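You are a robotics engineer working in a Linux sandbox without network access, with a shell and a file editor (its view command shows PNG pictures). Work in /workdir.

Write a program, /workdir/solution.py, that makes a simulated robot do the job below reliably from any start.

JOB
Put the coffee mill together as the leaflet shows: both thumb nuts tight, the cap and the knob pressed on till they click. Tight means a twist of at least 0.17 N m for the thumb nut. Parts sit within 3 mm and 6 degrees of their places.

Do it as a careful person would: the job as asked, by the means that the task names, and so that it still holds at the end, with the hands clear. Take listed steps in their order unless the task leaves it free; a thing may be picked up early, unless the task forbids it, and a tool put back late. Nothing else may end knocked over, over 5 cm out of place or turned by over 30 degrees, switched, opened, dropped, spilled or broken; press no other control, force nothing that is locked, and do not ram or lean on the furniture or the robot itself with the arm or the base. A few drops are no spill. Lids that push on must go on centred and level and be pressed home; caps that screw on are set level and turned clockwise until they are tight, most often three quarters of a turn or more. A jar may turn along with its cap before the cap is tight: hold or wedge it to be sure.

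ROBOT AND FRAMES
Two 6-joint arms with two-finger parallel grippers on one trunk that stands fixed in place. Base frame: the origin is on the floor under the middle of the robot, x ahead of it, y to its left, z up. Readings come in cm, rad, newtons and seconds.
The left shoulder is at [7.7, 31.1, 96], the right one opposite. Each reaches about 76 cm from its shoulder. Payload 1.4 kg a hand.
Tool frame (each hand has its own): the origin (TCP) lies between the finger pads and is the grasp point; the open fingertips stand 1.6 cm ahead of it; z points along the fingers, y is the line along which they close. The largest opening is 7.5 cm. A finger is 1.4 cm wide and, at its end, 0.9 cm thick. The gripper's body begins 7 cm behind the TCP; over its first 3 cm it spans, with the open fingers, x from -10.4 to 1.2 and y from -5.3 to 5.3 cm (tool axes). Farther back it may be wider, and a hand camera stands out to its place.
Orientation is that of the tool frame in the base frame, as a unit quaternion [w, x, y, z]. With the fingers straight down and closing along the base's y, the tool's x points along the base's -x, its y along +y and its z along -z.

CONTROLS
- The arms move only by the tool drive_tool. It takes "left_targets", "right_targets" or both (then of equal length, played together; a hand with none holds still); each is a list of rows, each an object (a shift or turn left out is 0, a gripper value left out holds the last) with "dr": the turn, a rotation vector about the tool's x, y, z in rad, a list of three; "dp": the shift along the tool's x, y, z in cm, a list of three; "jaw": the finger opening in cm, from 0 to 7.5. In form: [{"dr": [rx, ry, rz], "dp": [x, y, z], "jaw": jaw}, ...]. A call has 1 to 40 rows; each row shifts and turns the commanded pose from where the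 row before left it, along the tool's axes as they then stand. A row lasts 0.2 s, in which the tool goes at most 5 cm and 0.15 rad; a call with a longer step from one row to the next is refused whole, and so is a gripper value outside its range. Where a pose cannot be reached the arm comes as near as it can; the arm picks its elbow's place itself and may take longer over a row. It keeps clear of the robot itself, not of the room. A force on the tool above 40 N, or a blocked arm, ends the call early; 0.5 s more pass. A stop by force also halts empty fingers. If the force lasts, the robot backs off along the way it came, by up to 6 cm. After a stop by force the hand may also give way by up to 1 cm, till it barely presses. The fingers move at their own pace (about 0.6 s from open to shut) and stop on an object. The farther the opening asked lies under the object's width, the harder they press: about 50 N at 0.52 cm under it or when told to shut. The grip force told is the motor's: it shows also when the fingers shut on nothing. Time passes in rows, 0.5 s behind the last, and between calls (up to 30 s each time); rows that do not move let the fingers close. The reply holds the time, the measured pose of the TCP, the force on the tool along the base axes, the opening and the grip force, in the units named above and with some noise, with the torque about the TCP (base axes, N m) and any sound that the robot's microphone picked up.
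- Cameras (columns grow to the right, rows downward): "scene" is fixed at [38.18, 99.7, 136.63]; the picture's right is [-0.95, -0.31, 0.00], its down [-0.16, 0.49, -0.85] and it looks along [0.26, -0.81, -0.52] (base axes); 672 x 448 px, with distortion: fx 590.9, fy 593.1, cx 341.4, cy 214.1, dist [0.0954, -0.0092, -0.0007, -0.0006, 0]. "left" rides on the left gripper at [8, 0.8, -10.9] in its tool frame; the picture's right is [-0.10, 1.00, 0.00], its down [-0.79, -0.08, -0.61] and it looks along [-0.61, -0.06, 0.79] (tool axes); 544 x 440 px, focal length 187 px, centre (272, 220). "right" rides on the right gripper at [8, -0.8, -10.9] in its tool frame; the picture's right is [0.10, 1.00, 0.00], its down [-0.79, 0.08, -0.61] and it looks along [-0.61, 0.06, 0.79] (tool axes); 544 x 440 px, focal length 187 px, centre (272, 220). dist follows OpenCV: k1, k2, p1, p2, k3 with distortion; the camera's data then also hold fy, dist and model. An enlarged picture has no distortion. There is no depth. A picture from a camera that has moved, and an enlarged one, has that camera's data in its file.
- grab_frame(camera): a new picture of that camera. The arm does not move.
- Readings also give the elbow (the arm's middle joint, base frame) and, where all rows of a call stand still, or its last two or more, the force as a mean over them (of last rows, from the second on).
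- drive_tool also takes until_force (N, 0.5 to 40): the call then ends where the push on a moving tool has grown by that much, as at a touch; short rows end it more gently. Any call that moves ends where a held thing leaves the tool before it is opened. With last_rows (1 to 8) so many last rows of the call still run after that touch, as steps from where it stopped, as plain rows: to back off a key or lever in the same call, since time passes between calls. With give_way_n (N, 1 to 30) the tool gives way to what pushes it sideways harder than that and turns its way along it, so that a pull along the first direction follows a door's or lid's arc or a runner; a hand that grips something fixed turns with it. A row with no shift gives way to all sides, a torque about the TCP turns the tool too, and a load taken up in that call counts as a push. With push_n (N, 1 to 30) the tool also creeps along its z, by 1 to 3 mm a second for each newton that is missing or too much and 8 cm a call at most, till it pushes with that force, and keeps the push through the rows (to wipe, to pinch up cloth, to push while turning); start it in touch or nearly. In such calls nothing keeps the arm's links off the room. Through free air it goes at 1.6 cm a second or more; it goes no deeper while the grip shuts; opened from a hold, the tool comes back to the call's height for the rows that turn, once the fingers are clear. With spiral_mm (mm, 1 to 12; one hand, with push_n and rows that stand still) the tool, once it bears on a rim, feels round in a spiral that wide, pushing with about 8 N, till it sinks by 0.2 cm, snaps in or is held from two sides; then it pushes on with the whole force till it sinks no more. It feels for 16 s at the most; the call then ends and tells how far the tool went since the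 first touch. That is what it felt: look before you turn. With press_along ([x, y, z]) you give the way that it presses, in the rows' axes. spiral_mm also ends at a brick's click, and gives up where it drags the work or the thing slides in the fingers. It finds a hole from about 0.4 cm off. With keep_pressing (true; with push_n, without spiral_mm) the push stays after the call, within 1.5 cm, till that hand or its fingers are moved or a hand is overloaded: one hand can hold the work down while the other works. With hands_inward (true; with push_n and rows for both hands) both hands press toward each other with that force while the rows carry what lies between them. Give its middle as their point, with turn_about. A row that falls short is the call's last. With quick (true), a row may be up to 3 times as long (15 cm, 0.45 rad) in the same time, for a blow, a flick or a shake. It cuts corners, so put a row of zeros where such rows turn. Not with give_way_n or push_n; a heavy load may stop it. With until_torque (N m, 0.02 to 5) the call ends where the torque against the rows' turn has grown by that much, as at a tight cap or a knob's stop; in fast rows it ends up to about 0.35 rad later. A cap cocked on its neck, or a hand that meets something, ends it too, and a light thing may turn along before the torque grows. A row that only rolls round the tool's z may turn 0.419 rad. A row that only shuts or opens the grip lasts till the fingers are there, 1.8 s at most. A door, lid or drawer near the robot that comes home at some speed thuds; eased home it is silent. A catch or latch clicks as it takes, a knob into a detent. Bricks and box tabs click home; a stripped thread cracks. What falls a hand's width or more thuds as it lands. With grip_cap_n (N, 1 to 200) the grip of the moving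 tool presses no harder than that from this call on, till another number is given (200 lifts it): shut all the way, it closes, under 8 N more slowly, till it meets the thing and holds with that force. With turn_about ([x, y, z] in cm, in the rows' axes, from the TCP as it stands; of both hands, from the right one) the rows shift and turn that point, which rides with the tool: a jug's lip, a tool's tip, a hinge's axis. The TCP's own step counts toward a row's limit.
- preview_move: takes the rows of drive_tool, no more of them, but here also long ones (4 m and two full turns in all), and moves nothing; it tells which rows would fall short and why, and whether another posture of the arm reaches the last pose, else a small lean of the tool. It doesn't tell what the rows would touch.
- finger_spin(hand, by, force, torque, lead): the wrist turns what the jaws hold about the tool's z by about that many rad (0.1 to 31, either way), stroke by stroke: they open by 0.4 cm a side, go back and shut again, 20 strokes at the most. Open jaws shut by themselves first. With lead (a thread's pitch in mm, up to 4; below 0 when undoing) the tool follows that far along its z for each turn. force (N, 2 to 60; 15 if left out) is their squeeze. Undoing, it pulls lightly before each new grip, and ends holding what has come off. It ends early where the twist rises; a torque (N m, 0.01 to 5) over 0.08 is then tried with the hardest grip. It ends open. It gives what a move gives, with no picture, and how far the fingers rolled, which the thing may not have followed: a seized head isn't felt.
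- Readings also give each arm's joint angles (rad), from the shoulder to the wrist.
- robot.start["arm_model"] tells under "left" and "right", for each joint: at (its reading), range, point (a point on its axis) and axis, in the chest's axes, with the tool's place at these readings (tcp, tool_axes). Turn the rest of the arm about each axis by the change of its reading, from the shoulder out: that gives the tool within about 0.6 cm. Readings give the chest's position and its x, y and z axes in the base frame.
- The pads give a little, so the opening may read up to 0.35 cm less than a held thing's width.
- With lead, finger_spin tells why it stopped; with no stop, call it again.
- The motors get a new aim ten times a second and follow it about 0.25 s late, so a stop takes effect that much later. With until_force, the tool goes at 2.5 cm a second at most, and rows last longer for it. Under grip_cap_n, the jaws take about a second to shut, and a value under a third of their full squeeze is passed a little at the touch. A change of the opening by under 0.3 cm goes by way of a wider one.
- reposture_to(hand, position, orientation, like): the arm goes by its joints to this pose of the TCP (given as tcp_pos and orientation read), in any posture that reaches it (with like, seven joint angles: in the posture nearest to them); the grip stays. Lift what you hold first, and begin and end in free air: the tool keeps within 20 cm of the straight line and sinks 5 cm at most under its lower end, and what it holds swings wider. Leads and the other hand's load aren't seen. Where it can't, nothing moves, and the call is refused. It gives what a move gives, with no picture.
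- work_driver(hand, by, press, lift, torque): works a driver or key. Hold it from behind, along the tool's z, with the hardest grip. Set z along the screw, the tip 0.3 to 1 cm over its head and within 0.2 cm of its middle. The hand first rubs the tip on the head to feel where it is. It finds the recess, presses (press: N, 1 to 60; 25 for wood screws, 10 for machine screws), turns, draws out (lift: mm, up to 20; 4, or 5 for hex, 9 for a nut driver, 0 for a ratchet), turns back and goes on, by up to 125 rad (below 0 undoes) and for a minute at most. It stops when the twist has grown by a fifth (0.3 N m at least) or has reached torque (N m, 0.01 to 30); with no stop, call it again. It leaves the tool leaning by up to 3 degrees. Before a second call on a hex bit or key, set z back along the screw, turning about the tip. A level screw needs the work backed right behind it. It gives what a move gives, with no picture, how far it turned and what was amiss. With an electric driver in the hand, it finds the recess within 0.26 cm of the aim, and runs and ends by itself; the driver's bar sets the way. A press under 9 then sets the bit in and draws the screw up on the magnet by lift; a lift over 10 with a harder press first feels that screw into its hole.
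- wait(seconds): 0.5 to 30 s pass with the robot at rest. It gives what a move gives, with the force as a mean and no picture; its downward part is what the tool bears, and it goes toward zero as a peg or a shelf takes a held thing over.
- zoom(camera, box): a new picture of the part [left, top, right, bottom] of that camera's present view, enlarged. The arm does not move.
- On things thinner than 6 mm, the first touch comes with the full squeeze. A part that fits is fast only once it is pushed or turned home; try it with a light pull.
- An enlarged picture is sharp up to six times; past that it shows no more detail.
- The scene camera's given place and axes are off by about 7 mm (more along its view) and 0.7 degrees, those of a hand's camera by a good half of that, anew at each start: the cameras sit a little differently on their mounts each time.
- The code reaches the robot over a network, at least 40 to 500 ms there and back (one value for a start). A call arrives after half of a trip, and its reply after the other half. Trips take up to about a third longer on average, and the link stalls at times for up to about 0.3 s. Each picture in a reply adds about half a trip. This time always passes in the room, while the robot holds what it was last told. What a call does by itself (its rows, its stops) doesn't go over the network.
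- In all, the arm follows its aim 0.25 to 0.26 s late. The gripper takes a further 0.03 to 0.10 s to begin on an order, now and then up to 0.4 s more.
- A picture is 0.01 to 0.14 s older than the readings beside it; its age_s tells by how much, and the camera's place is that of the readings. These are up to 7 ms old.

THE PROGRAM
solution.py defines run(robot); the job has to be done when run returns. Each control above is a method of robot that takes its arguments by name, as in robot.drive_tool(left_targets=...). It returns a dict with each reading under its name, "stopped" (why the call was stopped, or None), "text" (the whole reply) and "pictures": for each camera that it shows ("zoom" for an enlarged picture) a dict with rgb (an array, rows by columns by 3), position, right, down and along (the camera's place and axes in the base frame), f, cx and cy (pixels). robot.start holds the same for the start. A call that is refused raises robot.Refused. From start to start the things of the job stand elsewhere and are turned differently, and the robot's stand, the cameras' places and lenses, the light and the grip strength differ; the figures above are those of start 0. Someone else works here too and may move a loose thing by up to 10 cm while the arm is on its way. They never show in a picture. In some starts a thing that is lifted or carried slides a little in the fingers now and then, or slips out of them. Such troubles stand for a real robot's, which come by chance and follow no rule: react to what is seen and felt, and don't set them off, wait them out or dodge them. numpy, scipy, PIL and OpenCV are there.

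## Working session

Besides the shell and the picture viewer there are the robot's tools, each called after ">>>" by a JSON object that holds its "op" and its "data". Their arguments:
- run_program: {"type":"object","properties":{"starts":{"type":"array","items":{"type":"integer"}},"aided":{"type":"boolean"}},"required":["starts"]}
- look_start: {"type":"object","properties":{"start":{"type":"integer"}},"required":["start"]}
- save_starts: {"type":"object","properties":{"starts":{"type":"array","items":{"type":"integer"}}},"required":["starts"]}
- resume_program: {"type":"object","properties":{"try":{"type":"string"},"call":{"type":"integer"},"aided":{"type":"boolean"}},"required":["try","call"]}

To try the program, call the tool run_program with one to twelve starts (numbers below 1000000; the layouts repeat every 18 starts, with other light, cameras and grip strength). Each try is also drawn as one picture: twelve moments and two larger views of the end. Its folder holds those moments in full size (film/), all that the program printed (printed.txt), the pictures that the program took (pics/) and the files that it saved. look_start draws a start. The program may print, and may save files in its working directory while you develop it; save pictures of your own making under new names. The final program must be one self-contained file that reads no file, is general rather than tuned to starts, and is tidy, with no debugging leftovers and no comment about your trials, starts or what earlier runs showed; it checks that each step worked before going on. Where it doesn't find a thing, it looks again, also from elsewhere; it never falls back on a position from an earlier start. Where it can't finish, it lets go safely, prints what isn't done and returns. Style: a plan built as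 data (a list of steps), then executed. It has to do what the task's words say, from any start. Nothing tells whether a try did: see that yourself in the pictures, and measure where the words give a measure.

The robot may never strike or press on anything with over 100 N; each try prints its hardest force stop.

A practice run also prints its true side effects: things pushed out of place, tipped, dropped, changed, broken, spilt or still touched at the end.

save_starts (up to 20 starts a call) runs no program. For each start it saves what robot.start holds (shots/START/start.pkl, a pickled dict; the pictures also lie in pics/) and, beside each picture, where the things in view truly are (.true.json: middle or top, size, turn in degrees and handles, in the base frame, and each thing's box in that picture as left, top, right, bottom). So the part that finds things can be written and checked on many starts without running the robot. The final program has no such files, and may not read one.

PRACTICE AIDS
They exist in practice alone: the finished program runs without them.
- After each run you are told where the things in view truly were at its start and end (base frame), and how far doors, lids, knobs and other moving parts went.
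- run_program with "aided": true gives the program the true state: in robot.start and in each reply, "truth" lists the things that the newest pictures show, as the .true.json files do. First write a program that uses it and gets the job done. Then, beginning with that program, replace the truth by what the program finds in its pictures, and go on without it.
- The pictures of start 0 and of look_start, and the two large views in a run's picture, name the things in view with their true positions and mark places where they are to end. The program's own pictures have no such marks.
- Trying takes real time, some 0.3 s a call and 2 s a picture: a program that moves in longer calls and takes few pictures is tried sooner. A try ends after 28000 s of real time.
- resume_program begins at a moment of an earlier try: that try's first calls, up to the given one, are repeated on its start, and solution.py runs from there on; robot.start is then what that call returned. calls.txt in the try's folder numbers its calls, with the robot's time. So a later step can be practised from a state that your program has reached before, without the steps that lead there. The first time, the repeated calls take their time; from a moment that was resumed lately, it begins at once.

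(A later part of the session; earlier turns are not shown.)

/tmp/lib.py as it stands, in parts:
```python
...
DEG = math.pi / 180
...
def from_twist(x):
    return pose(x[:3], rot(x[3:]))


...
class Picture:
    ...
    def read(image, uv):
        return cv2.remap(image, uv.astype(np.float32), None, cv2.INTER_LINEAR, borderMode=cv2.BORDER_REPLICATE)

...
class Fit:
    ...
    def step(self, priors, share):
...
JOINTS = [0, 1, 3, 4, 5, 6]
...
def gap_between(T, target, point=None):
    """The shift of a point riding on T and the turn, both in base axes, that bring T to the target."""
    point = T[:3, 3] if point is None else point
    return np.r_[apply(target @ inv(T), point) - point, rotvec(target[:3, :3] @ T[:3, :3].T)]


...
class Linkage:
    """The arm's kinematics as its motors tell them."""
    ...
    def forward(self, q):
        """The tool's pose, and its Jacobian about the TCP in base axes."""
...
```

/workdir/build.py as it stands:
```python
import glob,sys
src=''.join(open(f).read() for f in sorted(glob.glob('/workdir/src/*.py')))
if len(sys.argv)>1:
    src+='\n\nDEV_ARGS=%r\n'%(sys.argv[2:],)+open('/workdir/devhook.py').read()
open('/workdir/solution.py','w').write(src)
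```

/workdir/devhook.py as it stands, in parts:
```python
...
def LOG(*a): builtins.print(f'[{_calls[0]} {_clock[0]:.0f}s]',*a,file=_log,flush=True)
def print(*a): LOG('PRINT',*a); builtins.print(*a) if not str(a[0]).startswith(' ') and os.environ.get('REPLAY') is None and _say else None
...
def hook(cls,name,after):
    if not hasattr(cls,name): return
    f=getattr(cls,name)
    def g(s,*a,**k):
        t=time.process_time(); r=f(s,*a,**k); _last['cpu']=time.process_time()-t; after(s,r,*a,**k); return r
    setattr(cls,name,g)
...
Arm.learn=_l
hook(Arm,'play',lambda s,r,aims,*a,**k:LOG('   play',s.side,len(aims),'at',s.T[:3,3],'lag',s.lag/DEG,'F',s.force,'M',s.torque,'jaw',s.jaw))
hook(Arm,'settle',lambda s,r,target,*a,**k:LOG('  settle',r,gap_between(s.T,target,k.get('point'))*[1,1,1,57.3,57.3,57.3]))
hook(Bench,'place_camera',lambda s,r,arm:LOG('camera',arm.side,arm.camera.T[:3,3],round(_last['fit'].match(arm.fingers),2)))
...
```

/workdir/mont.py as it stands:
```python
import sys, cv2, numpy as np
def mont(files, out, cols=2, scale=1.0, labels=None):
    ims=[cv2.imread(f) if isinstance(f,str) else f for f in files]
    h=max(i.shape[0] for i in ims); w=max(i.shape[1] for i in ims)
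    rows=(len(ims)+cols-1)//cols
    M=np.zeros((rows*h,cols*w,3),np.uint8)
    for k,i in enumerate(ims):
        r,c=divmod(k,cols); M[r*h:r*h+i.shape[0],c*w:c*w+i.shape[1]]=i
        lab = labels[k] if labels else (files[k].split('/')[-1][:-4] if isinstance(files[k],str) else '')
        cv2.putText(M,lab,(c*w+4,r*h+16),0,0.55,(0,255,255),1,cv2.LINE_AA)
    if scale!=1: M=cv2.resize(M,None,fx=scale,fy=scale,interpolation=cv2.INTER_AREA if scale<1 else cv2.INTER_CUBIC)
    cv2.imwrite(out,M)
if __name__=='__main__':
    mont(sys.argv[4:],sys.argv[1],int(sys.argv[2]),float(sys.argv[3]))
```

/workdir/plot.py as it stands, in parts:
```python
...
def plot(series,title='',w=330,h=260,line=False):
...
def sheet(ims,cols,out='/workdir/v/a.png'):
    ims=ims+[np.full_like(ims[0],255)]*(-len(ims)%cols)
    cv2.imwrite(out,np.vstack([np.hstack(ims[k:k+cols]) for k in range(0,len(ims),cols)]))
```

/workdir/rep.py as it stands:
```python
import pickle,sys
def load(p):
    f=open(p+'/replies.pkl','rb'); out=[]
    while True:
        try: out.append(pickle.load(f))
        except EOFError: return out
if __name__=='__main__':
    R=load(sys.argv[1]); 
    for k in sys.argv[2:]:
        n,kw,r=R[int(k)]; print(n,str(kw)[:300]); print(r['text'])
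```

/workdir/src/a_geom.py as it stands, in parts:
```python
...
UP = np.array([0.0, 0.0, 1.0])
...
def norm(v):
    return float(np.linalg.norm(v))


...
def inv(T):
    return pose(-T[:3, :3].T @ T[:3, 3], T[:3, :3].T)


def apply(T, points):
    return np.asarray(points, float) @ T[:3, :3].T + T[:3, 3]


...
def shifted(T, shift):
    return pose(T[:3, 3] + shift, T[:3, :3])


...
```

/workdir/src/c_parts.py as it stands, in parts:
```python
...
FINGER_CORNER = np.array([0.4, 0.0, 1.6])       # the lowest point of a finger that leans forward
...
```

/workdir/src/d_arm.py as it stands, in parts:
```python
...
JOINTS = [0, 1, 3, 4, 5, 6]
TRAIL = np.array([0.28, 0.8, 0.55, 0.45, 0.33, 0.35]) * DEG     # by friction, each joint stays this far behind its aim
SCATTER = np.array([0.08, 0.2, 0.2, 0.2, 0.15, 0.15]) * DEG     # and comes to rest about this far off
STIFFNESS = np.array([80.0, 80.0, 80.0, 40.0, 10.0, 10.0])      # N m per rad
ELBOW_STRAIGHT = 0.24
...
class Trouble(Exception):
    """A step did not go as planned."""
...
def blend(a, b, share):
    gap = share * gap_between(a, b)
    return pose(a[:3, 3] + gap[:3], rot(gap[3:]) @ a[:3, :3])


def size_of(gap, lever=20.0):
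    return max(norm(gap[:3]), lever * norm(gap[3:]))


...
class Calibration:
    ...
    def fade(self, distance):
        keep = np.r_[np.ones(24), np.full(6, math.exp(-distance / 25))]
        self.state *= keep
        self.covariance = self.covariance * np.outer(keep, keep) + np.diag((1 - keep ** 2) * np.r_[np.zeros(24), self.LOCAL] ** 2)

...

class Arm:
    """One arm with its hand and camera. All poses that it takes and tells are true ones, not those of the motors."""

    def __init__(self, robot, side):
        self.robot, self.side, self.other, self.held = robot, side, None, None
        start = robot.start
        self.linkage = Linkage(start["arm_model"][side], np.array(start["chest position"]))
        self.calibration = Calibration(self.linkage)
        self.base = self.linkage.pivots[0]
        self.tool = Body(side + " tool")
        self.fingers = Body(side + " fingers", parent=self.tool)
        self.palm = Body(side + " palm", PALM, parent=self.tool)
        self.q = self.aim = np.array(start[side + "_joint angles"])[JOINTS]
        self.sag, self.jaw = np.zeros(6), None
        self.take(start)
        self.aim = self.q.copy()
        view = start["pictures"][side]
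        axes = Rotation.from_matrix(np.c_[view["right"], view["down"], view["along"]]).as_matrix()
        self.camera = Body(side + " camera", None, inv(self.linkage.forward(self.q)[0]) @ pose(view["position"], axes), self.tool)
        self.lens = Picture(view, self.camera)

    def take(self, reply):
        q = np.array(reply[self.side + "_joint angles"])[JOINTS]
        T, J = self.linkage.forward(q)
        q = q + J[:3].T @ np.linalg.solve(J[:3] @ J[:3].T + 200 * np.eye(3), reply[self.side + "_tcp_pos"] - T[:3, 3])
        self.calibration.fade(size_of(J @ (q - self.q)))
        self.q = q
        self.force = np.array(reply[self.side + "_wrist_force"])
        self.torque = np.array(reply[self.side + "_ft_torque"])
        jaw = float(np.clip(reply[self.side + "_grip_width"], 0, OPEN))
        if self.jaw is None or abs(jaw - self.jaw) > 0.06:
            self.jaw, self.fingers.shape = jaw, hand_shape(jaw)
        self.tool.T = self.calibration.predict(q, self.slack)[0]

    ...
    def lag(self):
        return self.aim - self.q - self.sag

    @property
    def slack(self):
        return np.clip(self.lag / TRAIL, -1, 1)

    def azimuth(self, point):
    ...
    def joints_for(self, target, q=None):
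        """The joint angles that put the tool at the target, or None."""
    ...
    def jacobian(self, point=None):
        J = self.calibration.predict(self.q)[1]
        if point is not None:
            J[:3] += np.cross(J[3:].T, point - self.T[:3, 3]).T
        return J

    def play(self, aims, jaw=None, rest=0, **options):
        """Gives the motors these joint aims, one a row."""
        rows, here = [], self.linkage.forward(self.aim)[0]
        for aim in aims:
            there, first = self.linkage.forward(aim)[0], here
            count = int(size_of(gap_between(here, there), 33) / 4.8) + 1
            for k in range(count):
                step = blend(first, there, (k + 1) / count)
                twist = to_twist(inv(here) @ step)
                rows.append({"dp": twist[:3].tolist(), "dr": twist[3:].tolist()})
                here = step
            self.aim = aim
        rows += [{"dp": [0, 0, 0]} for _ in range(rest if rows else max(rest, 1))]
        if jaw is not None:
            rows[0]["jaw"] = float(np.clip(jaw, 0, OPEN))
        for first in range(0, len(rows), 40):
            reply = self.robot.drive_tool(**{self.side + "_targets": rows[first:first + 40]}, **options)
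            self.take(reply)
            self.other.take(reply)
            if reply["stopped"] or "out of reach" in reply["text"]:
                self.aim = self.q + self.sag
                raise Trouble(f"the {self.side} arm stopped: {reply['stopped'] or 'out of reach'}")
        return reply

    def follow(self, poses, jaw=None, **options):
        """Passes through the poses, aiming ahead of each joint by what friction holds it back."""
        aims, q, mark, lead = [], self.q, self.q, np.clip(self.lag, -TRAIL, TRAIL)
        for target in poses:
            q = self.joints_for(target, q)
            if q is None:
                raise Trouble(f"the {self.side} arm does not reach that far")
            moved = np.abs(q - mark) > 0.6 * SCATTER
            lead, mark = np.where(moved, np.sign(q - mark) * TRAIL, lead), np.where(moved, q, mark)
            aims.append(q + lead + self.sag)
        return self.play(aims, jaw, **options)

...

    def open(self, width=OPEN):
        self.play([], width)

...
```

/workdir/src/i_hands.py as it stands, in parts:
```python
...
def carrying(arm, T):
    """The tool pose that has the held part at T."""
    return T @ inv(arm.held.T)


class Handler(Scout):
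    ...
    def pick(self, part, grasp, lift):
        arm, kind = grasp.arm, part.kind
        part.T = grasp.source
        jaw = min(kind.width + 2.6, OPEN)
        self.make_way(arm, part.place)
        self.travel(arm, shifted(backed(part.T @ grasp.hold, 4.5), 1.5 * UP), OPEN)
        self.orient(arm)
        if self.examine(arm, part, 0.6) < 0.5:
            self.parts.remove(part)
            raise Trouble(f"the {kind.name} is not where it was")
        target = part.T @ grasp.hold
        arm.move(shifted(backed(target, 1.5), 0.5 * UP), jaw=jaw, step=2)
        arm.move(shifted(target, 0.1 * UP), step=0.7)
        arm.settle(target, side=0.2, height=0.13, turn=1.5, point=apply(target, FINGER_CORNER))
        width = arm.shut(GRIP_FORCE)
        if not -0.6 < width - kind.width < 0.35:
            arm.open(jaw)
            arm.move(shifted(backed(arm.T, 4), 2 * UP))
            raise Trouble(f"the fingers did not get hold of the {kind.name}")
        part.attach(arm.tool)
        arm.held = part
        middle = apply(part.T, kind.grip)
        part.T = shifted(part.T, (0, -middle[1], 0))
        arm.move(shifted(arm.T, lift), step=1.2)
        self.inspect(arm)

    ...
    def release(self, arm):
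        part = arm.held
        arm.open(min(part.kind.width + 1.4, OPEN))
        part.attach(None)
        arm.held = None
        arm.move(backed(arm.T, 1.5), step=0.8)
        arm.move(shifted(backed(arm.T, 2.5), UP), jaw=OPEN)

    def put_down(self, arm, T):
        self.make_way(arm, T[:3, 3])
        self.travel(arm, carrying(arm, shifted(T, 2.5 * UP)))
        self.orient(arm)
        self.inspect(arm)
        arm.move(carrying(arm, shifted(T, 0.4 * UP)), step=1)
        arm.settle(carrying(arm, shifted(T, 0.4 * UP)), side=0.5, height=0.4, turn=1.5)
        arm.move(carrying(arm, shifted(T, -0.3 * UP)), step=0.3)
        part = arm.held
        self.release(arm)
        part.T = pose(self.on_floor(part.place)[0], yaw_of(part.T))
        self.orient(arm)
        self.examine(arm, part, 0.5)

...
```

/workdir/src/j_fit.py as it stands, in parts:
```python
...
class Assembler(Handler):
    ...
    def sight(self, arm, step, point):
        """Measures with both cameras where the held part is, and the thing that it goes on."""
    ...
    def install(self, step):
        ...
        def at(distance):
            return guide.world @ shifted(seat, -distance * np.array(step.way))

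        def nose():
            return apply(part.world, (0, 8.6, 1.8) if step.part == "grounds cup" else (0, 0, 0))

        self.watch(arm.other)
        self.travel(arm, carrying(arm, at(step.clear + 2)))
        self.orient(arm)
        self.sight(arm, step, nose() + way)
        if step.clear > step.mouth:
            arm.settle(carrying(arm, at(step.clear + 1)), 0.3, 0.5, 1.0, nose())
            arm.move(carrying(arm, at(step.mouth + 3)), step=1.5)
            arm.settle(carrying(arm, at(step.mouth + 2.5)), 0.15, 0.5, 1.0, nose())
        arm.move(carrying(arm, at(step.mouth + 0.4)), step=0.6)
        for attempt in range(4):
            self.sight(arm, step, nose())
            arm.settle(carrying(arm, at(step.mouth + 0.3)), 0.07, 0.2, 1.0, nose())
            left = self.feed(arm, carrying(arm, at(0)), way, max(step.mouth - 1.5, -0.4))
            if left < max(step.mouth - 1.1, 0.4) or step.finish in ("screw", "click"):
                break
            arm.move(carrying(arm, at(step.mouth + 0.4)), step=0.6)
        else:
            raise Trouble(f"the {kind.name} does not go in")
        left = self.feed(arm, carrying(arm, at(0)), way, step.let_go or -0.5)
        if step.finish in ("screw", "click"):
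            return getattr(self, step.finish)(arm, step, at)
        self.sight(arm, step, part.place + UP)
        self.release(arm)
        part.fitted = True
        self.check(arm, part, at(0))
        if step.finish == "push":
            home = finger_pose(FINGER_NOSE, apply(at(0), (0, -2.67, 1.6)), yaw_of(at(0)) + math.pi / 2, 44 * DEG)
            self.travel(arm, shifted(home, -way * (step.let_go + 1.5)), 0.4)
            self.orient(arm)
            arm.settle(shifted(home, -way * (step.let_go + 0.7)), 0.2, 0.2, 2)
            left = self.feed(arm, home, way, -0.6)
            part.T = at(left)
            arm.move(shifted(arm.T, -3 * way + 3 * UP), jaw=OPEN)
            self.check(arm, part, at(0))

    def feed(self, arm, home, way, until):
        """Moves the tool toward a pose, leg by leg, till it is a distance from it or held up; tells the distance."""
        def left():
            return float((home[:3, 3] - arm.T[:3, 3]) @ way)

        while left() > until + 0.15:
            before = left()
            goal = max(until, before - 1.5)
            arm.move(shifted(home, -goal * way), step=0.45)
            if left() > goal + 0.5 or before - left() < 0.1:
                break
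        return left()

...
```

```bash
cd /workdir && export OMP_NUM_THREADS=1; cat > lg.sh <<'E'
#!/bin/bash
# lg.sh run from to
awk -v a=$2 -v b=$3 '{n=substr($1,2)+0; if($1~/^\[/) c=n; if(c>=a&&c<=b) print}' /workdir/runs/$1/log.txt | grep -v -E "${4:-zzzz}" | sed -E 's/ +/ /g; s/\[ /[/g; s/ \]/]/g' | cut -c1-${W:-210}
E
chmod +x lg.sh; ./lg.sh 012_start3 33 72 learn; ls runs/012_start3/ov | tail -7; python mont.py v/a.png 1 0.8 $(ls runs/012_start3/ov/*sight* | head -2) $(ls runs/012_start14/ov/*sight* | tail -1)
```

```text
[34 80s] examine grounds cup 0.63 [41.85 43.37 74.56] -83.8 hue [0.37 -0.75]
[35 82s] play left 3 at [41.87 43.12 79.74] lag [0.12 0.69 0.05 -0.85 0.2 0.27] F [-1.4 0.3 1.3] M [-0.03 0.03 0.] jaw 7.5
[36 83s] play left 4 at [43.15 43.34 78.43] lag [0.05 0.69 -0.24 -1.2 0.2 0.02] F [-1.1 -0.8 0.3] M [-0.05 0.03 0.01] jaw 7.5
[36 83s] settle True [0.07 0.18 -0.02 0.34 -0.55 -0.11]
[37 85s] play left 0 at [43.18 43.39 78.39] lag [0.11 0.56 -0.21 -1.03 0.24 0.01] F [-0.8 0.6 0.7] M [-0.03 0.02 -0.02] jaw 5.72
[38 86s] play left 3 at [42.92 43.3 80.06] lag [0.19 -1.06 -1.07 0.76 0.33 0.04] F [-0.7 -0.2 -2.3] M [0.04 -0.03 -0.01] jaw 5.72
[39 86s] inspect 0.6624420600223191 inhand [0.26 0. 0.03 0.37 0.04 -90.15]
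[39 86s] route right [[43.0, -10.0, 97.0]] cpu 0.4
[40 89s] play right 8 at [42.86 -10.13 97.19] lag [0.18 0.73 -0.86 0.19 -0.29 -0.36] F [-1.8 -0.3 -0.6] M [-0.01 0.02 -0.06] jaw 7.5
[42 89s] route left [[43.0, 43.0, 84.0], [32.0, 13.0, 88.0], [38.0, 9.0, 79.0]] cpu 0.7
[43 96s] play left 22 at [37.48 8.92 78.83] lag [-0.25 0.57 -0.94 -0.62 -0.06 -0.1] F [-0.6 0.7 -0.1] M [0. -0.02 0.04] jaw 5.72
[47 96s] sight {'mill': [0.77, 0.74, 0.74], 'grounds cup': [0.59, 0.65, 0.68]} inhand [0.27 0. 0.02 0.65 -0.78 -90.13] part [-0.27 -16.7 0.7 0.78 0.65 -0.45] guide [0. 0. 0. 0. 0. 0.]
[48 99s] play left 5 at [38.83 9.05 78.58] lag [-0.21 0.35 -1.07 -0.11 0.21 -0.27] F [-1.3 0.7 -1.4] M [0.02 0.01 -0.02] jaw 5.72
[51 99s] sight {'mill': [0.77, 0.71, 0.74], 'grounds cup': [0.59, 0.62, 0.66]} inhand [0.25 -0. 0.03 1.45 -0.64 -90.19] part [-0.37 -15.23 0.77 0.65 1.45 -0.35] guide [0. 0. 0. 0. 0. 0.]
[52 101s] play left 1 at [38.92 9.02 78.71] lag [-0.2 -0.98 -0.92 -2.02 0.82 -0.15] F [-1.6 0.5 -2.4] M [-0.02 0.05 0.04] jaw 5.72
[53 102s] play left 1 at [38.91 8.96 78.73] lag [-0.29 -0.94 -0.92 -3.72 1.34 -0.38] F [-1.1 0.4 -1.2] M [0.01 0.11 0.1] jaw 5.72
[54 103s] play left 1 at [38.97 9.01 78.74] lag [-0.18 -0.95 -0.88 -5.36 2.04 -0.27] F [-3.8 0.1 -0.2] M [0.03 0.13 0.12] jaw 5.72
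[55 104s] play left 1 at [39.02 9.01 78.76] lag [-0.16 -0.94 -0.93 -6.78 2.43 -0.5] F [-4.3 0.7 0.7] M [0.04 0.14 0.16] jaw 5.72
[56 105s] play left 1 at [39.07 9.03 78.75] lag [-0.21 -0.98 -0.98 -8.08 2.53 -0.66] F [-4.6 1. -0.5] M [0.03 0.22 0.18] jaw 5.72
[57 106s] play left 1 at [39.06 9.02 78.72] lag [-0.35 -0.93 -1.34 -8.91 2.42 -0.77] F [-6.6 0. 0.4] M [0.11 0.18 0.22] jaw 5.72
[58 106s] play left 1 at [39.08 9.01 78.73] lag [-0.4 -0.93 -1.36 -10.21 2.5 -0.86] F [-6.7 0.8 -0.7] M [0.05 0.23 0.21] jaw 5.72
[59 107s] play left 1 at [39.07 9.01 78.66] lag [-0.43 -0.94 -1.7 -10.98 2.63 -0.87] F [-8.5 2. 0.4] M [0.07 0.21 0.39] jaw 5.72
[59 107s] settle False [0.5 -0.27 0.5 -0.56 -0.07 0.03]
[60 109s] play left 5 at [38.97 9.23 78.22] lag [-0.62 0.5 -1.52 -1.79 0.72 -0.72] F [-3.5 0.9 -0.3] M [-0.03 0.01 0.12] jaw 5.72
[60 109s] feed 9.48 [-0.6 -15.2 0.49 1.16 3.31 -0.51]
[61 110s] play left 3 at [38.77 8.97 78.55] lag [0.2 -1.37 0.28 -1.37 0.95 0.26] F [0.7 -0.7 -0.9] M [0.04 0.07 0.01] jaw 5.72
[64 110s] sight {'mill': [0.77, 0.73, 0.73], 'grounds cup': [0.57, 0.65, 0.67]} inhand [0.25 0. 0.02 1.9 -0.69 -90.14] part [-0.47 -15.22 0.67 0.69 1.9 -0.19] guide [0. 0. 0. 0. 0. 0.]
[65 112s] play left 1 at [39.15 8.84 79.1] lag [0.01 -1.12 -0.09 -1.86 1.07 -0.25] F [1.7 -1.2 -0.5] M [0. 0.03 -0.01] jaw 5.72
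[66 113s] play left 1 at [39.83 8.67 79.4] lag [-0.22 -1.05 -0.1 -1.08 0.69 0.04] F [0.5 0.1 -1.] M [0.02 0.01 0.01] jaw 5.72
[67 114s] play left 1 at [39.49 8.79 79.25] lag [-0.14 -1.03 -0.14 0.32 0.08 -0.07] F [-0.4 -1.2 -2.3] M [-0.03 -0.01 0.02] jaw 5.72
[67 114s] settle True [0.07 -0.06 -0.08 0.55 0.16 0.38]
[68 116s] play left 5 at [40. 8.98 79.01] lag [-0.51 1.19 -0.85 -1.84 0.28 -0.71] F [-5.2 1. 3.1] M [-0.08 -0.11 0.14] jaw 5.72
[68 116s] feed 8.45 [-0.27 -14.09 1.24 0.63 1.99 -0.27]
[69 117s] play left 2 at [39.06 9.01 78.91] lag [0.23 -0.75 0.25 -1.11 0.4 0.14] F [1.3 -1.2 -0.2] M [0.04 0.05 0.] jaw 5.72
[72 117s] sight {'mill': [0.78, 0.73, 0.74], 'grounds cup': [0.59, 0.63, 0.66]} inhand [0.25 0. 0.03 0.94 -0.53 -90.07] part [-0.35 -14.94 1.1 0.53 0.94 0.26] guide [0. 0. 0. 0. 0. 0.]
0034_examine_grounds_cup.jpg
0039_inspect.jpg
0047_sight.jpg
0051_sight.jpg
0064_sight.jpg
0072_sight.jpg
0080_sight.jpg
```

View /workdir/v/a.png

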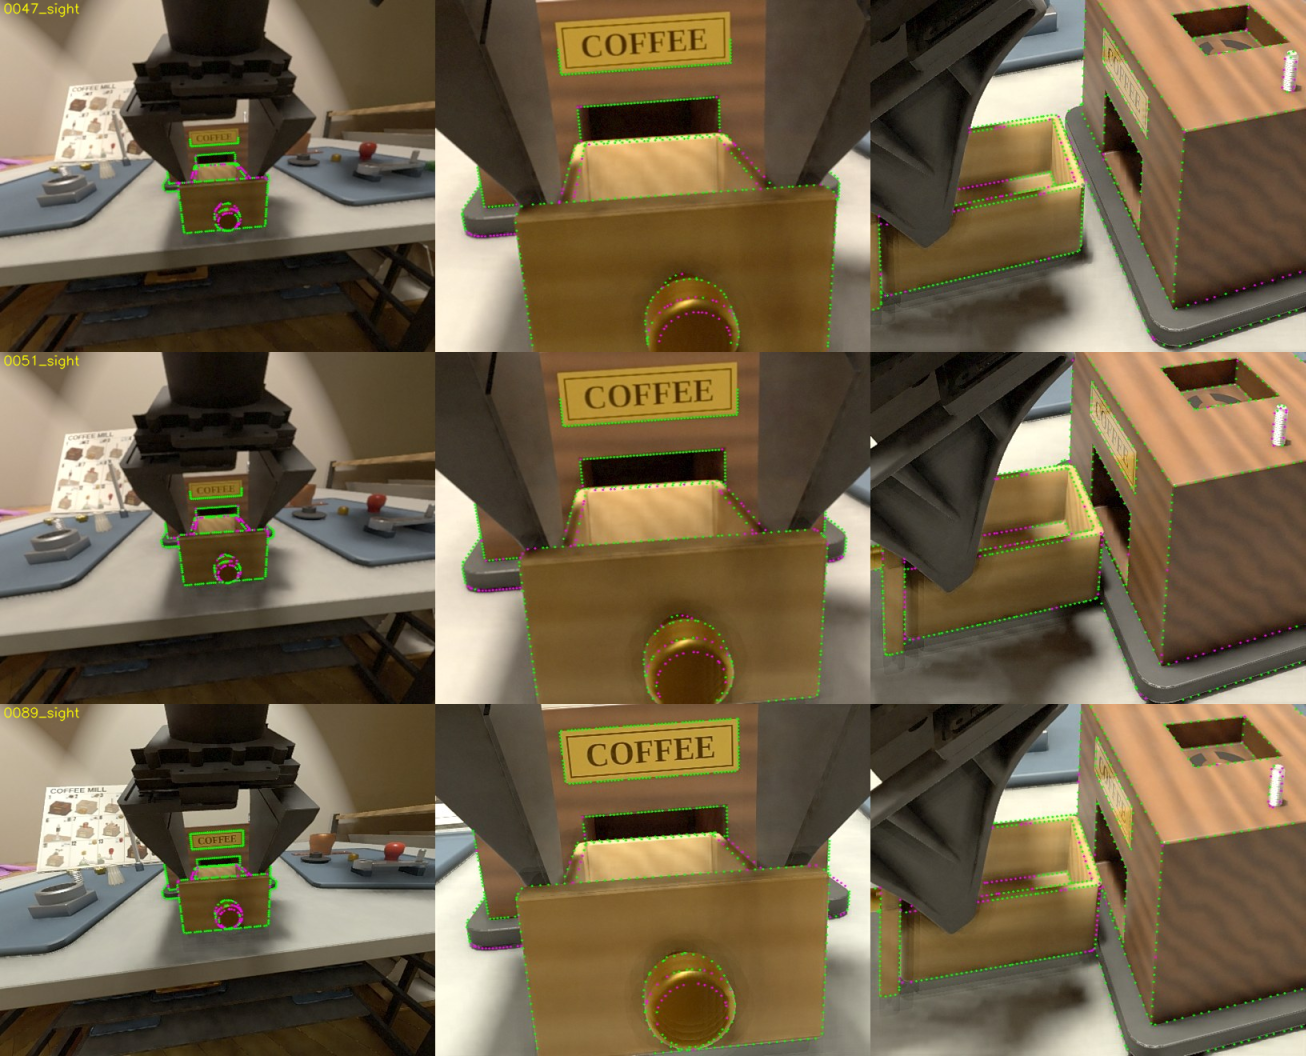

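```bash
cd /workdir && export OMP_NUM_THREADS=1; cat > /tmp/an.py <<'E'
import sys; sys.path[:0]=['/tmp','/workdir']
from lib import *
from rep import load
from plot import *
np.set_printoptions(precision=2,suppress=True,linewidth=200)
def series(run,side):
    R=load('/workdir/runs/'+run); st=R[0][2]; L=Linkage(st['arm_model'][side],np.array(st['chest position']))
    q=np.array(st[side+'_joint angles'])[JOINTS]; aim=q.copy(); T=L.forward(q)[0]; out=[]
    def ik(T,q):
        for _ in range(10):
            A,J=L.forward(q); q=q+np.linalg.solve(J,gap_between(A,T))
        return q
    for k,(n,kw,r) in enumerate(R):
        if n!='drive_tool' or side+'_targets' not in kw: continue
        A=[aim]
        for row in kw[side+'_targets']:
            T=T@from_twist(np.r_[row.get('dp',[0,0,0]),row.get('dr',[0,0,0])]); aim=ik(T,aim); A.append(aim)
        q1=np.array(r[side+'_joint angles'])[JOINTS]; J=L.forward(q1)[1]
        tau=J.T@np.r_[np.array(r[side+'_wrist_force'])/100,r[side+'_ft_torque']]
        out.append(dict(k=k,q=q1,dq=q1-q,aim=aim,A=np.array(A),lag=aim-q1,tau=tau,J=J,jaw=r[side+'_grip_width'])); q=q1
    return out
if __name__=='__main__':
    S=series('012_start3','left')+series('012_start14','left')
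    ims=[plot([([s['lag'][j]/DEG for s in S],[-s['tau'][j] for s in S])],f'joint {j} tau vs lag') for j in range(6)]
    for j in range(6):
        x=np.array([s['lag'][j] for s in S]); y=-np.array([s['tau'][j] for s in S]); print(j,np.polyfit(x,y,1))
    for run in ('012_start3','012_start14'):
        S=series(run,'left')
        ims+=[plot([([s['k'] for s in S if sg*s['dq'][j]>.15*DEG],[np.clip(s['lag'][j]/DEG,-3,3) for s in S if sg*s['dq'][j]>.15*DEG]) for sg in (1,-1)],f'{run} j{j} lag by dir',h=260) for j in range(6)]
    sheet(ims,6)
E
python /tmp/an.py; python -c "
import cv2; i=cv2.imread('/workdir/v/a.png'); cv2.imwrite('/workdir/v/a.png',cv2.resize(i,None,fx=.8,fy=.8,interpolation=cv2.INTER_AREA))"
```

```text
0 [60.   -0.14]
1 [21.76 -0.34]
2 [62.01 -0.49]
3 [ 8.99 -0.  ]
4 [10.24 -0.05]
5 [ 7.94 -0.02]
```

View /workdir/v/a.png

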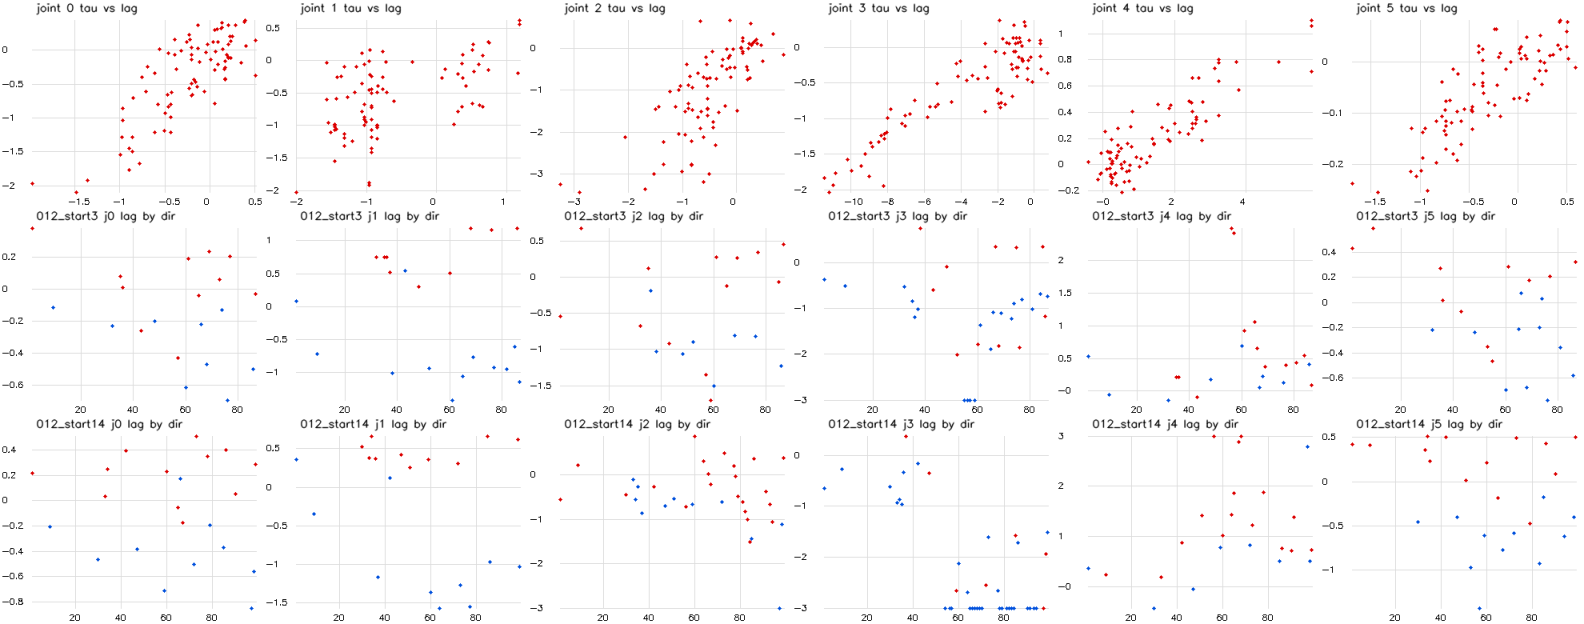

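```bash
cd /workdir && python - <<'E'
p='src/d_arm.py'; s=open(p).read()
s=s.replace("[80.0, 80.0, 80.0, 40.0, 10.0, 10.0]","[80.0, 80.0, 80.0, 10.0, 10.0, 10.0]")
s=s.replace("TRAIL = np.array([0.28, 0.8, 0.55, 0.45, 0.33, 0.35]) * DEG ","TRAIL = np.array([0.28, 0.8, 0.55, 0.55, 0.3, 0.35]) * DEG ")
s=s.replace('''class Arm:
''','''class Friction:
    """Learns how far each joint stays behind its aim: a sag by the load, plus or minus a trail by the way it last went."""

    def __init__(self):
        self.sag, self.trail = np.zeros(6), TRAIL.copy()
        self.covariance = np.array([np.diag([0.3 * trail, 0.25 * trail]) ** 2 for trail in TRAIL])

    def drift(self, amount):
        self.covariance[:, 0, 0] += (amount * TRAIL) ** 2

    def learn(self, way, lag):
        for k in np.flatnonzero(way):
            slope = np.array([1, way[k]])
            doubt = slope @ self.covariance[k] @ slope + SCATTER[k] ** 2
            gain = self.covariance[k] @ slope / doubt
            surprise = np.clip(lag[k] - self.sag[k] - way[k] * self.trail[k], -3 * doubt ** 0.5, 3 * doubt ** 0.5)
            self.sag[k] += gain[0] * surprise
            self.trail[k] = np.clip(self.trail[k] + gain[1] * surprise, 0.4 * TRAIL[k], 2.5 * TRAIL[k])
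            self.covariance[k] -= doubt * np.outer(gain, gain)


class Arm:
''')
s=s.replace("self.sag, self.jaw = np.zeros(6), None","self.friction, self.jaw = Friction(), None")
s=s.replace('''        self.calibration.fade(size_of(J @ (q - self.q)))
''','''        distance = size_of(J @ (q - self.q))
        self.calibration.fade(distance)
        self.friction.drift(0.05 * math.sqrt(distance))
''')
s=s.replace('''        return self.aim - self.q - self.sag

    @property
    def slack(self):
        return np.clip(self.lag / TRAIL, -1, 1)
''','''        return self.aim - self.q - self.friction.sag

    @property
    def slack(self):
        return np.clip(self.lag / self.friction.trail, -1, 1)

    @property
    def strained(self):
        """Whether some joint is farther behind its aim than friction explains."""
        return bool((np.abs(self.lag) > self.friction.trail + np.array([0.5, 0.8, 0.8, 1.3, 1.0, 1.0]) * DEG).any())
''')
s=s.replace("self.aim = self.q + self.sag\n","self.aim = self.q.copy()\n")
a=s.index("    def follow(self"); b=s.index("    def open(self")
s=s[:a]+'''    def follow(self, poses, jaw=None, free=True, **options):
        """Passes through the poses, aiming ahead of each joint by what holds it back. free: it should touch nothing."""
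        friction = self.friction
        aims, q, mark, way, lead = [], self.q, self.q, np.zeros(6), self.slack
        for target in poses:
            q = self.joints_for(target, q)
            if q is None:
                raise Trouble(f"the {self.side} arm does not reach that far")
            moved = np.abs(q - mark) > 0.6 * SCATTER
            way, mark = np.where(moved, np.sign(q - mark), way), np.where(moved, q, mark)
            aims.append(q + friction.sag + np.where(way, way, lead) * friction.trail)
        reply = self.play(aims, jaw, **options)
        if free:
            friction.learn(way, self.aim - self.q)
        return reply

    def move(self, *waypoints, step=3.0, jaw=None, free=True):
        """Straight from waypoint to waypoint, by about a step (cm) a row, easing in and out."""
        poses = []
        for a, b in zip((self.T,) + waypoints, waypoints):
            count = int(1.3 * size_of(gap_between(a, b)) / step) + 1
            shares = np.arange(1, count + 1) / count
            poses += [blend(a, b, share) for share in shares - 0.6 * np.sin(2 * math.pi * shares) / (2 * math.pi)]
        return self.follow(poses, jaw, free)

    def settle(self, target, side, ahead, turn, point, way=UP, tries=8):
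        """Nudges the fewest joints till a point on the tool is at its target.

        It may stay off by side across the way and by ahead along it (cm), and by a turn (degrees).
        """
        riding, weights = apply(inv(self.T), point), np.eye(6) / (turn * DEG)
        weights[:3, :3] = np.eye(3) / side + np.outer(way, way) * (1 / ahead - 1 / side)
        for attempt in range(tries + 1):
            point = apply(self.T, riding)
            gap = weights @ gap_between(self.T, target, point)
            if max(norm(gap[:3] - way * (gap[:3] @ way)), abs(gap[:3] @ way), norm(gap[3:])) < 1:
                return True
            if attempt == tries or (attempt and self.strained):
                return False
            J = weights @ self.jacobian(point)
            noise, options = ((J * SCATTER) ** 2).sum(0), []
            for chosen in np.array(list(itertools.product((False, True), repeat=6))[1:]):
                change = np.zeros(6)
                change[chosen] = np.linalg.solve(J[:, chosen].T @ J[:, chosen] + np.eye(chosen.sum()) * 100, J[:, chosen].T @ gap)
                options.append((norm(gap - J @ change) ** 2 + 0.5 * noise[chosen].sum() + 0.03 * chosen.sum(), change))
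            self.nudge(min(options, key=lambda option: option[0])[1])

    def nudge(self, change):
        """Moves some joints by small angles and leaves the others stuck where they are."""
        way, friction = np.sign(change), self.friction
        lead = np.clip(way * self.lag, 0.85 * friction.trail, friction.trail + 3 * SCATTER)
        return self.play([np.where(way, self.q + friction.sag + change + way * lead, self.aim)])

'''+s[b:]
open(p,'w').write(s)

p='src/i_hands.py'; s=open(p).read()
s=s.replace("arm.settle(target, side=0.2, height=0.13, turn=1.5, point=apply(target, FINGER_CORNER))","arm.settle(target, 0.2, 0.13, 1.5, apply(arm.T, FINGER_CORNER))")
s=s.replace("arm.settle(carrying(arm, shifted(T, 0.4 * UP)), side=0.5, height=0.4, turn=1.5)","arm.settle(carrying(arm, shifted(T, 0.4 * UP)), 0.5, 0.3, 1.5, arm.held.place)")
s=s.replace("arm.move(carrying(arm, shifted(T, -0.3 * UP)), step=0.3)","arm.move(carrying(arm, shifted(T, -0.3 * UP)), step=0.3, free=False)")
s=s.replace('''        arm.held = part
''','''        arm.held = part
        arm.friction.drift(0.6)
''').replace('''        arm.held = None
''','''        arm.held = None
        arm.friction.drift(0.6)
''')
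open(p,'w').write(s)

p='src/j_fit.py'; s=open(p).read()
a=s.index("        if step.clear > step.mouth:"); b=s.index("        else:\n            raise Trouble(f\"the {kind.name} does not go in")
s=s[:a]+'''        arm.settle(carrying(arm, at(step.clear + 1.6)), 0.2, 0.5, 1.5, nose(), way)
        if step.clear > step.mouth:
            arm.move(carrying(arm, at(step.mouth + 3)), step=1.5)
            arm.settle(carrying(arm, at(step.mouth + 2.5)), 0.15, 0.5, 1.0, nose(), way)
        arm.move(carrying(arm, at(step.mouth + 0.5)), step=0.6)
        for attempt in range(4):
            self.sight(arm, step, nose())
            arm.settle(carrying(arm, at(step.mouth + 0.3)), 0.07, 0.2, 1.2, nose(), way)
            arm.settle(carrying(arm, at(step.mouth - 0.7)), 0.07, 0.2, 2.5, nose(), way, tries=1)
            left = self.feed(arm, carrying(arm, at(0)), way, max(step.mouth - 1.5, -0.4))
            if left < max(step.mouth - 1.1, 0.4) or step.finish in ("screw", "click"):
                break
            arm.move(carrying(arm, at(step.mouth + 0.5)), step=0.6)
'''+s[b:]
s=s.replace("0.7)), 0.2, 0.2, 2)","0.7)), 0.2, 0.4, 2, arm.T[:3, 3], way)")
s=s.replace("arm.move(shifted(home, -goal * way), step=0.45)","arm.move(shifted(home, -goal * way), step=0.45, free=False)")
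s=s.replace("            if left() > goal + 0.5 or","            if left() > goal + 0.5 or")
s=s.replace("        while left() > until + 0.15:","        while left() > until + 0.15 and not arm.strained:")
open(p,'w').write(s)
p='devhook.py'; s=open(p).read()
s=s.replace("""hook(Arm,'settle',lambda s,r,target,*a,**k:LOG('  settle',r,gap_between(s.T,target,k.get('point'))*[1,1,1,57.3,57.3,57.3]))""",
"""_settle=Arm.settle
def _s(s,target,side,ahead,turn,point,*a,**k):
    ride=apply(inv(s.T),point); n=_calls[0]; r=_settle(s,target,side,ahead,turn,point,*a,**k)
    LOG('  settle',r,_calls[0]-n,gap_between(s.T,target,apply(s.T,ride))*[1,1,1,57.3,57.3,57.3]); return r
Arm.settle=_s""").replace("'F',s.force,'M',s.torque,'jaw',s.jaw","'sag',s.friction.sag/DEG,'F',s.force,'jaw',s.jaw")
open(p,'w').write(s)
E
python build.py dev
```

```text
(no output)
```

>>> {"op": "run_program", "data": {"starts": [3,14]}}

```text
start 3: the program ran to its end; ended at 353 s after 284 calls; force stops 0; side effects: none; picture: runs/013_start3/film.png
truly, at the start (base frame, cm): coffee mill middle [53.0, 9.3, 79.6], turned -89.0 degrees; grounds cup middle [45.9, 43.7, 76.6], turned -85.0 degrees; mill spindle middle [65.4, 31.9, 81.4], turned -85.0 degrees; cone burr middle [55.9, 31.1, 76.3], turned -85.0 degrees; coil spring middle [57.1, 40.2, 75.7], turned -85.0 degrees; ring burr middle [46.0, 30.2, 76.0], turned -85.0 degrees; bean hopper middle [64.4, -13.8, 77.2], turned -87.0 degrees; hopper cover middle [54.2, -9.2, 75.5], turned -87.0 degrees; setting ring middle [44.9, -25.9, 75.1], turned -87.0 degrees; mill crank middle [44.5, -16.2, 76.8], turned -87.0 degrees; thumb nut middle [63.0, 47.3, 75.3], turned -85.0 degrees; thumb nut middle [63.6, 40.8, 75.3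], turned -85.0 degrees; spindle cap middle [54.5, -16.7, 75.3], turned -87.0 degrees; crank knob middle [54.8, -23.7, 76.3], turned -87.0 degrees; crank tray middle [54.5, -16.2, 74.9], turned -87.0 degrees; duster middle [47.4, 62.4, 74.7]
truly, at the end (base frame, cm): coffee mill middle [53.0, 9.3, 79.6], turned -89.0 degrees; grounds cup middle [50.4, 9.2, 77.5], turned -89.0 degrees; mill spindle middle [53.0, 9.2, 87.0], turned -91.0 degrees; cone burr middle [53.0, 9.2, 84.0], turned -91.0 degrees; coil spring middle [53.0, 9.3, 87.0], turned -134.0 degrees; ring burr middle [53.0, 9.2, 83.4], turned -89.0 degrees; bean hopper middle [53.1, 9.2, 86.2], turned -89.0 degrees; hopper cover middle [54.2, -9.2, 75.5], turned -87.0 degrees; setting ring middle [44.9, -25.9, 75.1], turned -87.0 degrees; mill crank middle [44.5, -16.2, 76.8], turned -87.0 degrees; thumb nut middle [63.0, 47.3, 75.3], turned -85.0 degrees; thumb nut middle [63.6, 40.8, 75.3], turned -85.0 degrees; spindle cap middle [54.5, -16.7, 75.3], turned -87.0 degrees; crank knob middle [54.8, -23.7, 76.3], turned -87.0 degrees; burr tray middle [53.8, 37.9, 75.1], turned -85.0 degrees; crank tray middle [54.5, -16.2, 74.9], turned -87.0 degrees

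start 14: the program ran to its end; ended at 131 s after 82 calls; force stops 0; side effects: mill drawer is still touched; picture: runs/013_start14/film.png
truly, at the start (base frame, cm): coffee mill middle [52.6, 8.5, 79.6], turned -91.0 degrees; grounds cup middle [47.4, 41.7, 76.6], turned -94.0 degrees; mill spindle middle [64.8, 27.0, 81.4], turned -94.0 degrees; cone burr middle [55.4, 27.6, 76.3], turned -94.0 degrees; coil spring middle [58.0, 36.4, 75.7], turned -94.0 degrees; ring burr middle [45.4, 28.3, 76.0], turned -94.0 degrees; bean hopper middle [66.7, -22.3, 77.2], turned -106.0 degrees; hopper cover middle [58.5, -14.7, 75.5], turned -106.0 degrees; setting ring middle [44.3, -27.4, 75.1], turned -106.0 degrees; mill crank middle [47.1, -18.1, 76.8], turned -106.0 degrees; thumb nut middle [64.9, 42.5, 75.3], turned -94.0 degrees; thumb nut middle [64.4, 36.0, 75.3], turned -94.0 degrees; spindle cap middle [56.4, -21.9, 75.3], turned -106.0 degrees; crank knob middle [54.4, -28.6, 76.3], turned -106.0 degrees; duster middle [47.4, 57.4, 74.7]; burr tray middle [54.3, 34.7, 75.1], turned -94.0 degrees
truly, at the end (base frame, cm): coffee mill middle [52.6, 8.5, 79.6], turned -91.0 degrees; grounds cup middle [41.2, 8.7, 77.5], turned -91.0 degrees; mill spindle middle [64.8, 27.0, 81.4], turned -94.0 degrees; cone burr middle [55.4, 27.6, 76.3], turned -94.0 degrees; coil spring middle [58.0, 36.4, 75.7], turned -94.0 degrees; ring burr middle [45.4, 28.3, 76.0], turned -94.0 degrees; bean hopper middle [66.7, -22.3, 77.2], turned -106.0 degrees; hopper cover middle [58.5, -14.7, 75.5], turned -106.0 degrees; setting ring middle [44.3, -27.4, 75.1], turned -106.0 degrees; mill crank middle [47.1, -18.1, 76.8], turned -106.0 degrees;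 thumb nut middle [64.9, 42.5, 75.3], turned -94.0 degrees; thumb nut middle [64.4, 36.0, 75.3], turned -94.0 degrees; spindle cap middle [56.4, -21.9, 75.3], turned -106.0 degrees; crank knob middle [54.4, -28.6, 76.3], turned -106.0 degrees; crank tray middle [56.5, -21.4, 74.9], turned -106.0 degrees; burr tray middle [54.3, 34.7, 75.1], turned -94.0 degrees
y", line 1510, in install
    raise Trouble(f"the {kind.name} does not go in")
<run_path>.Trouble: the grounds cup does not go in
```

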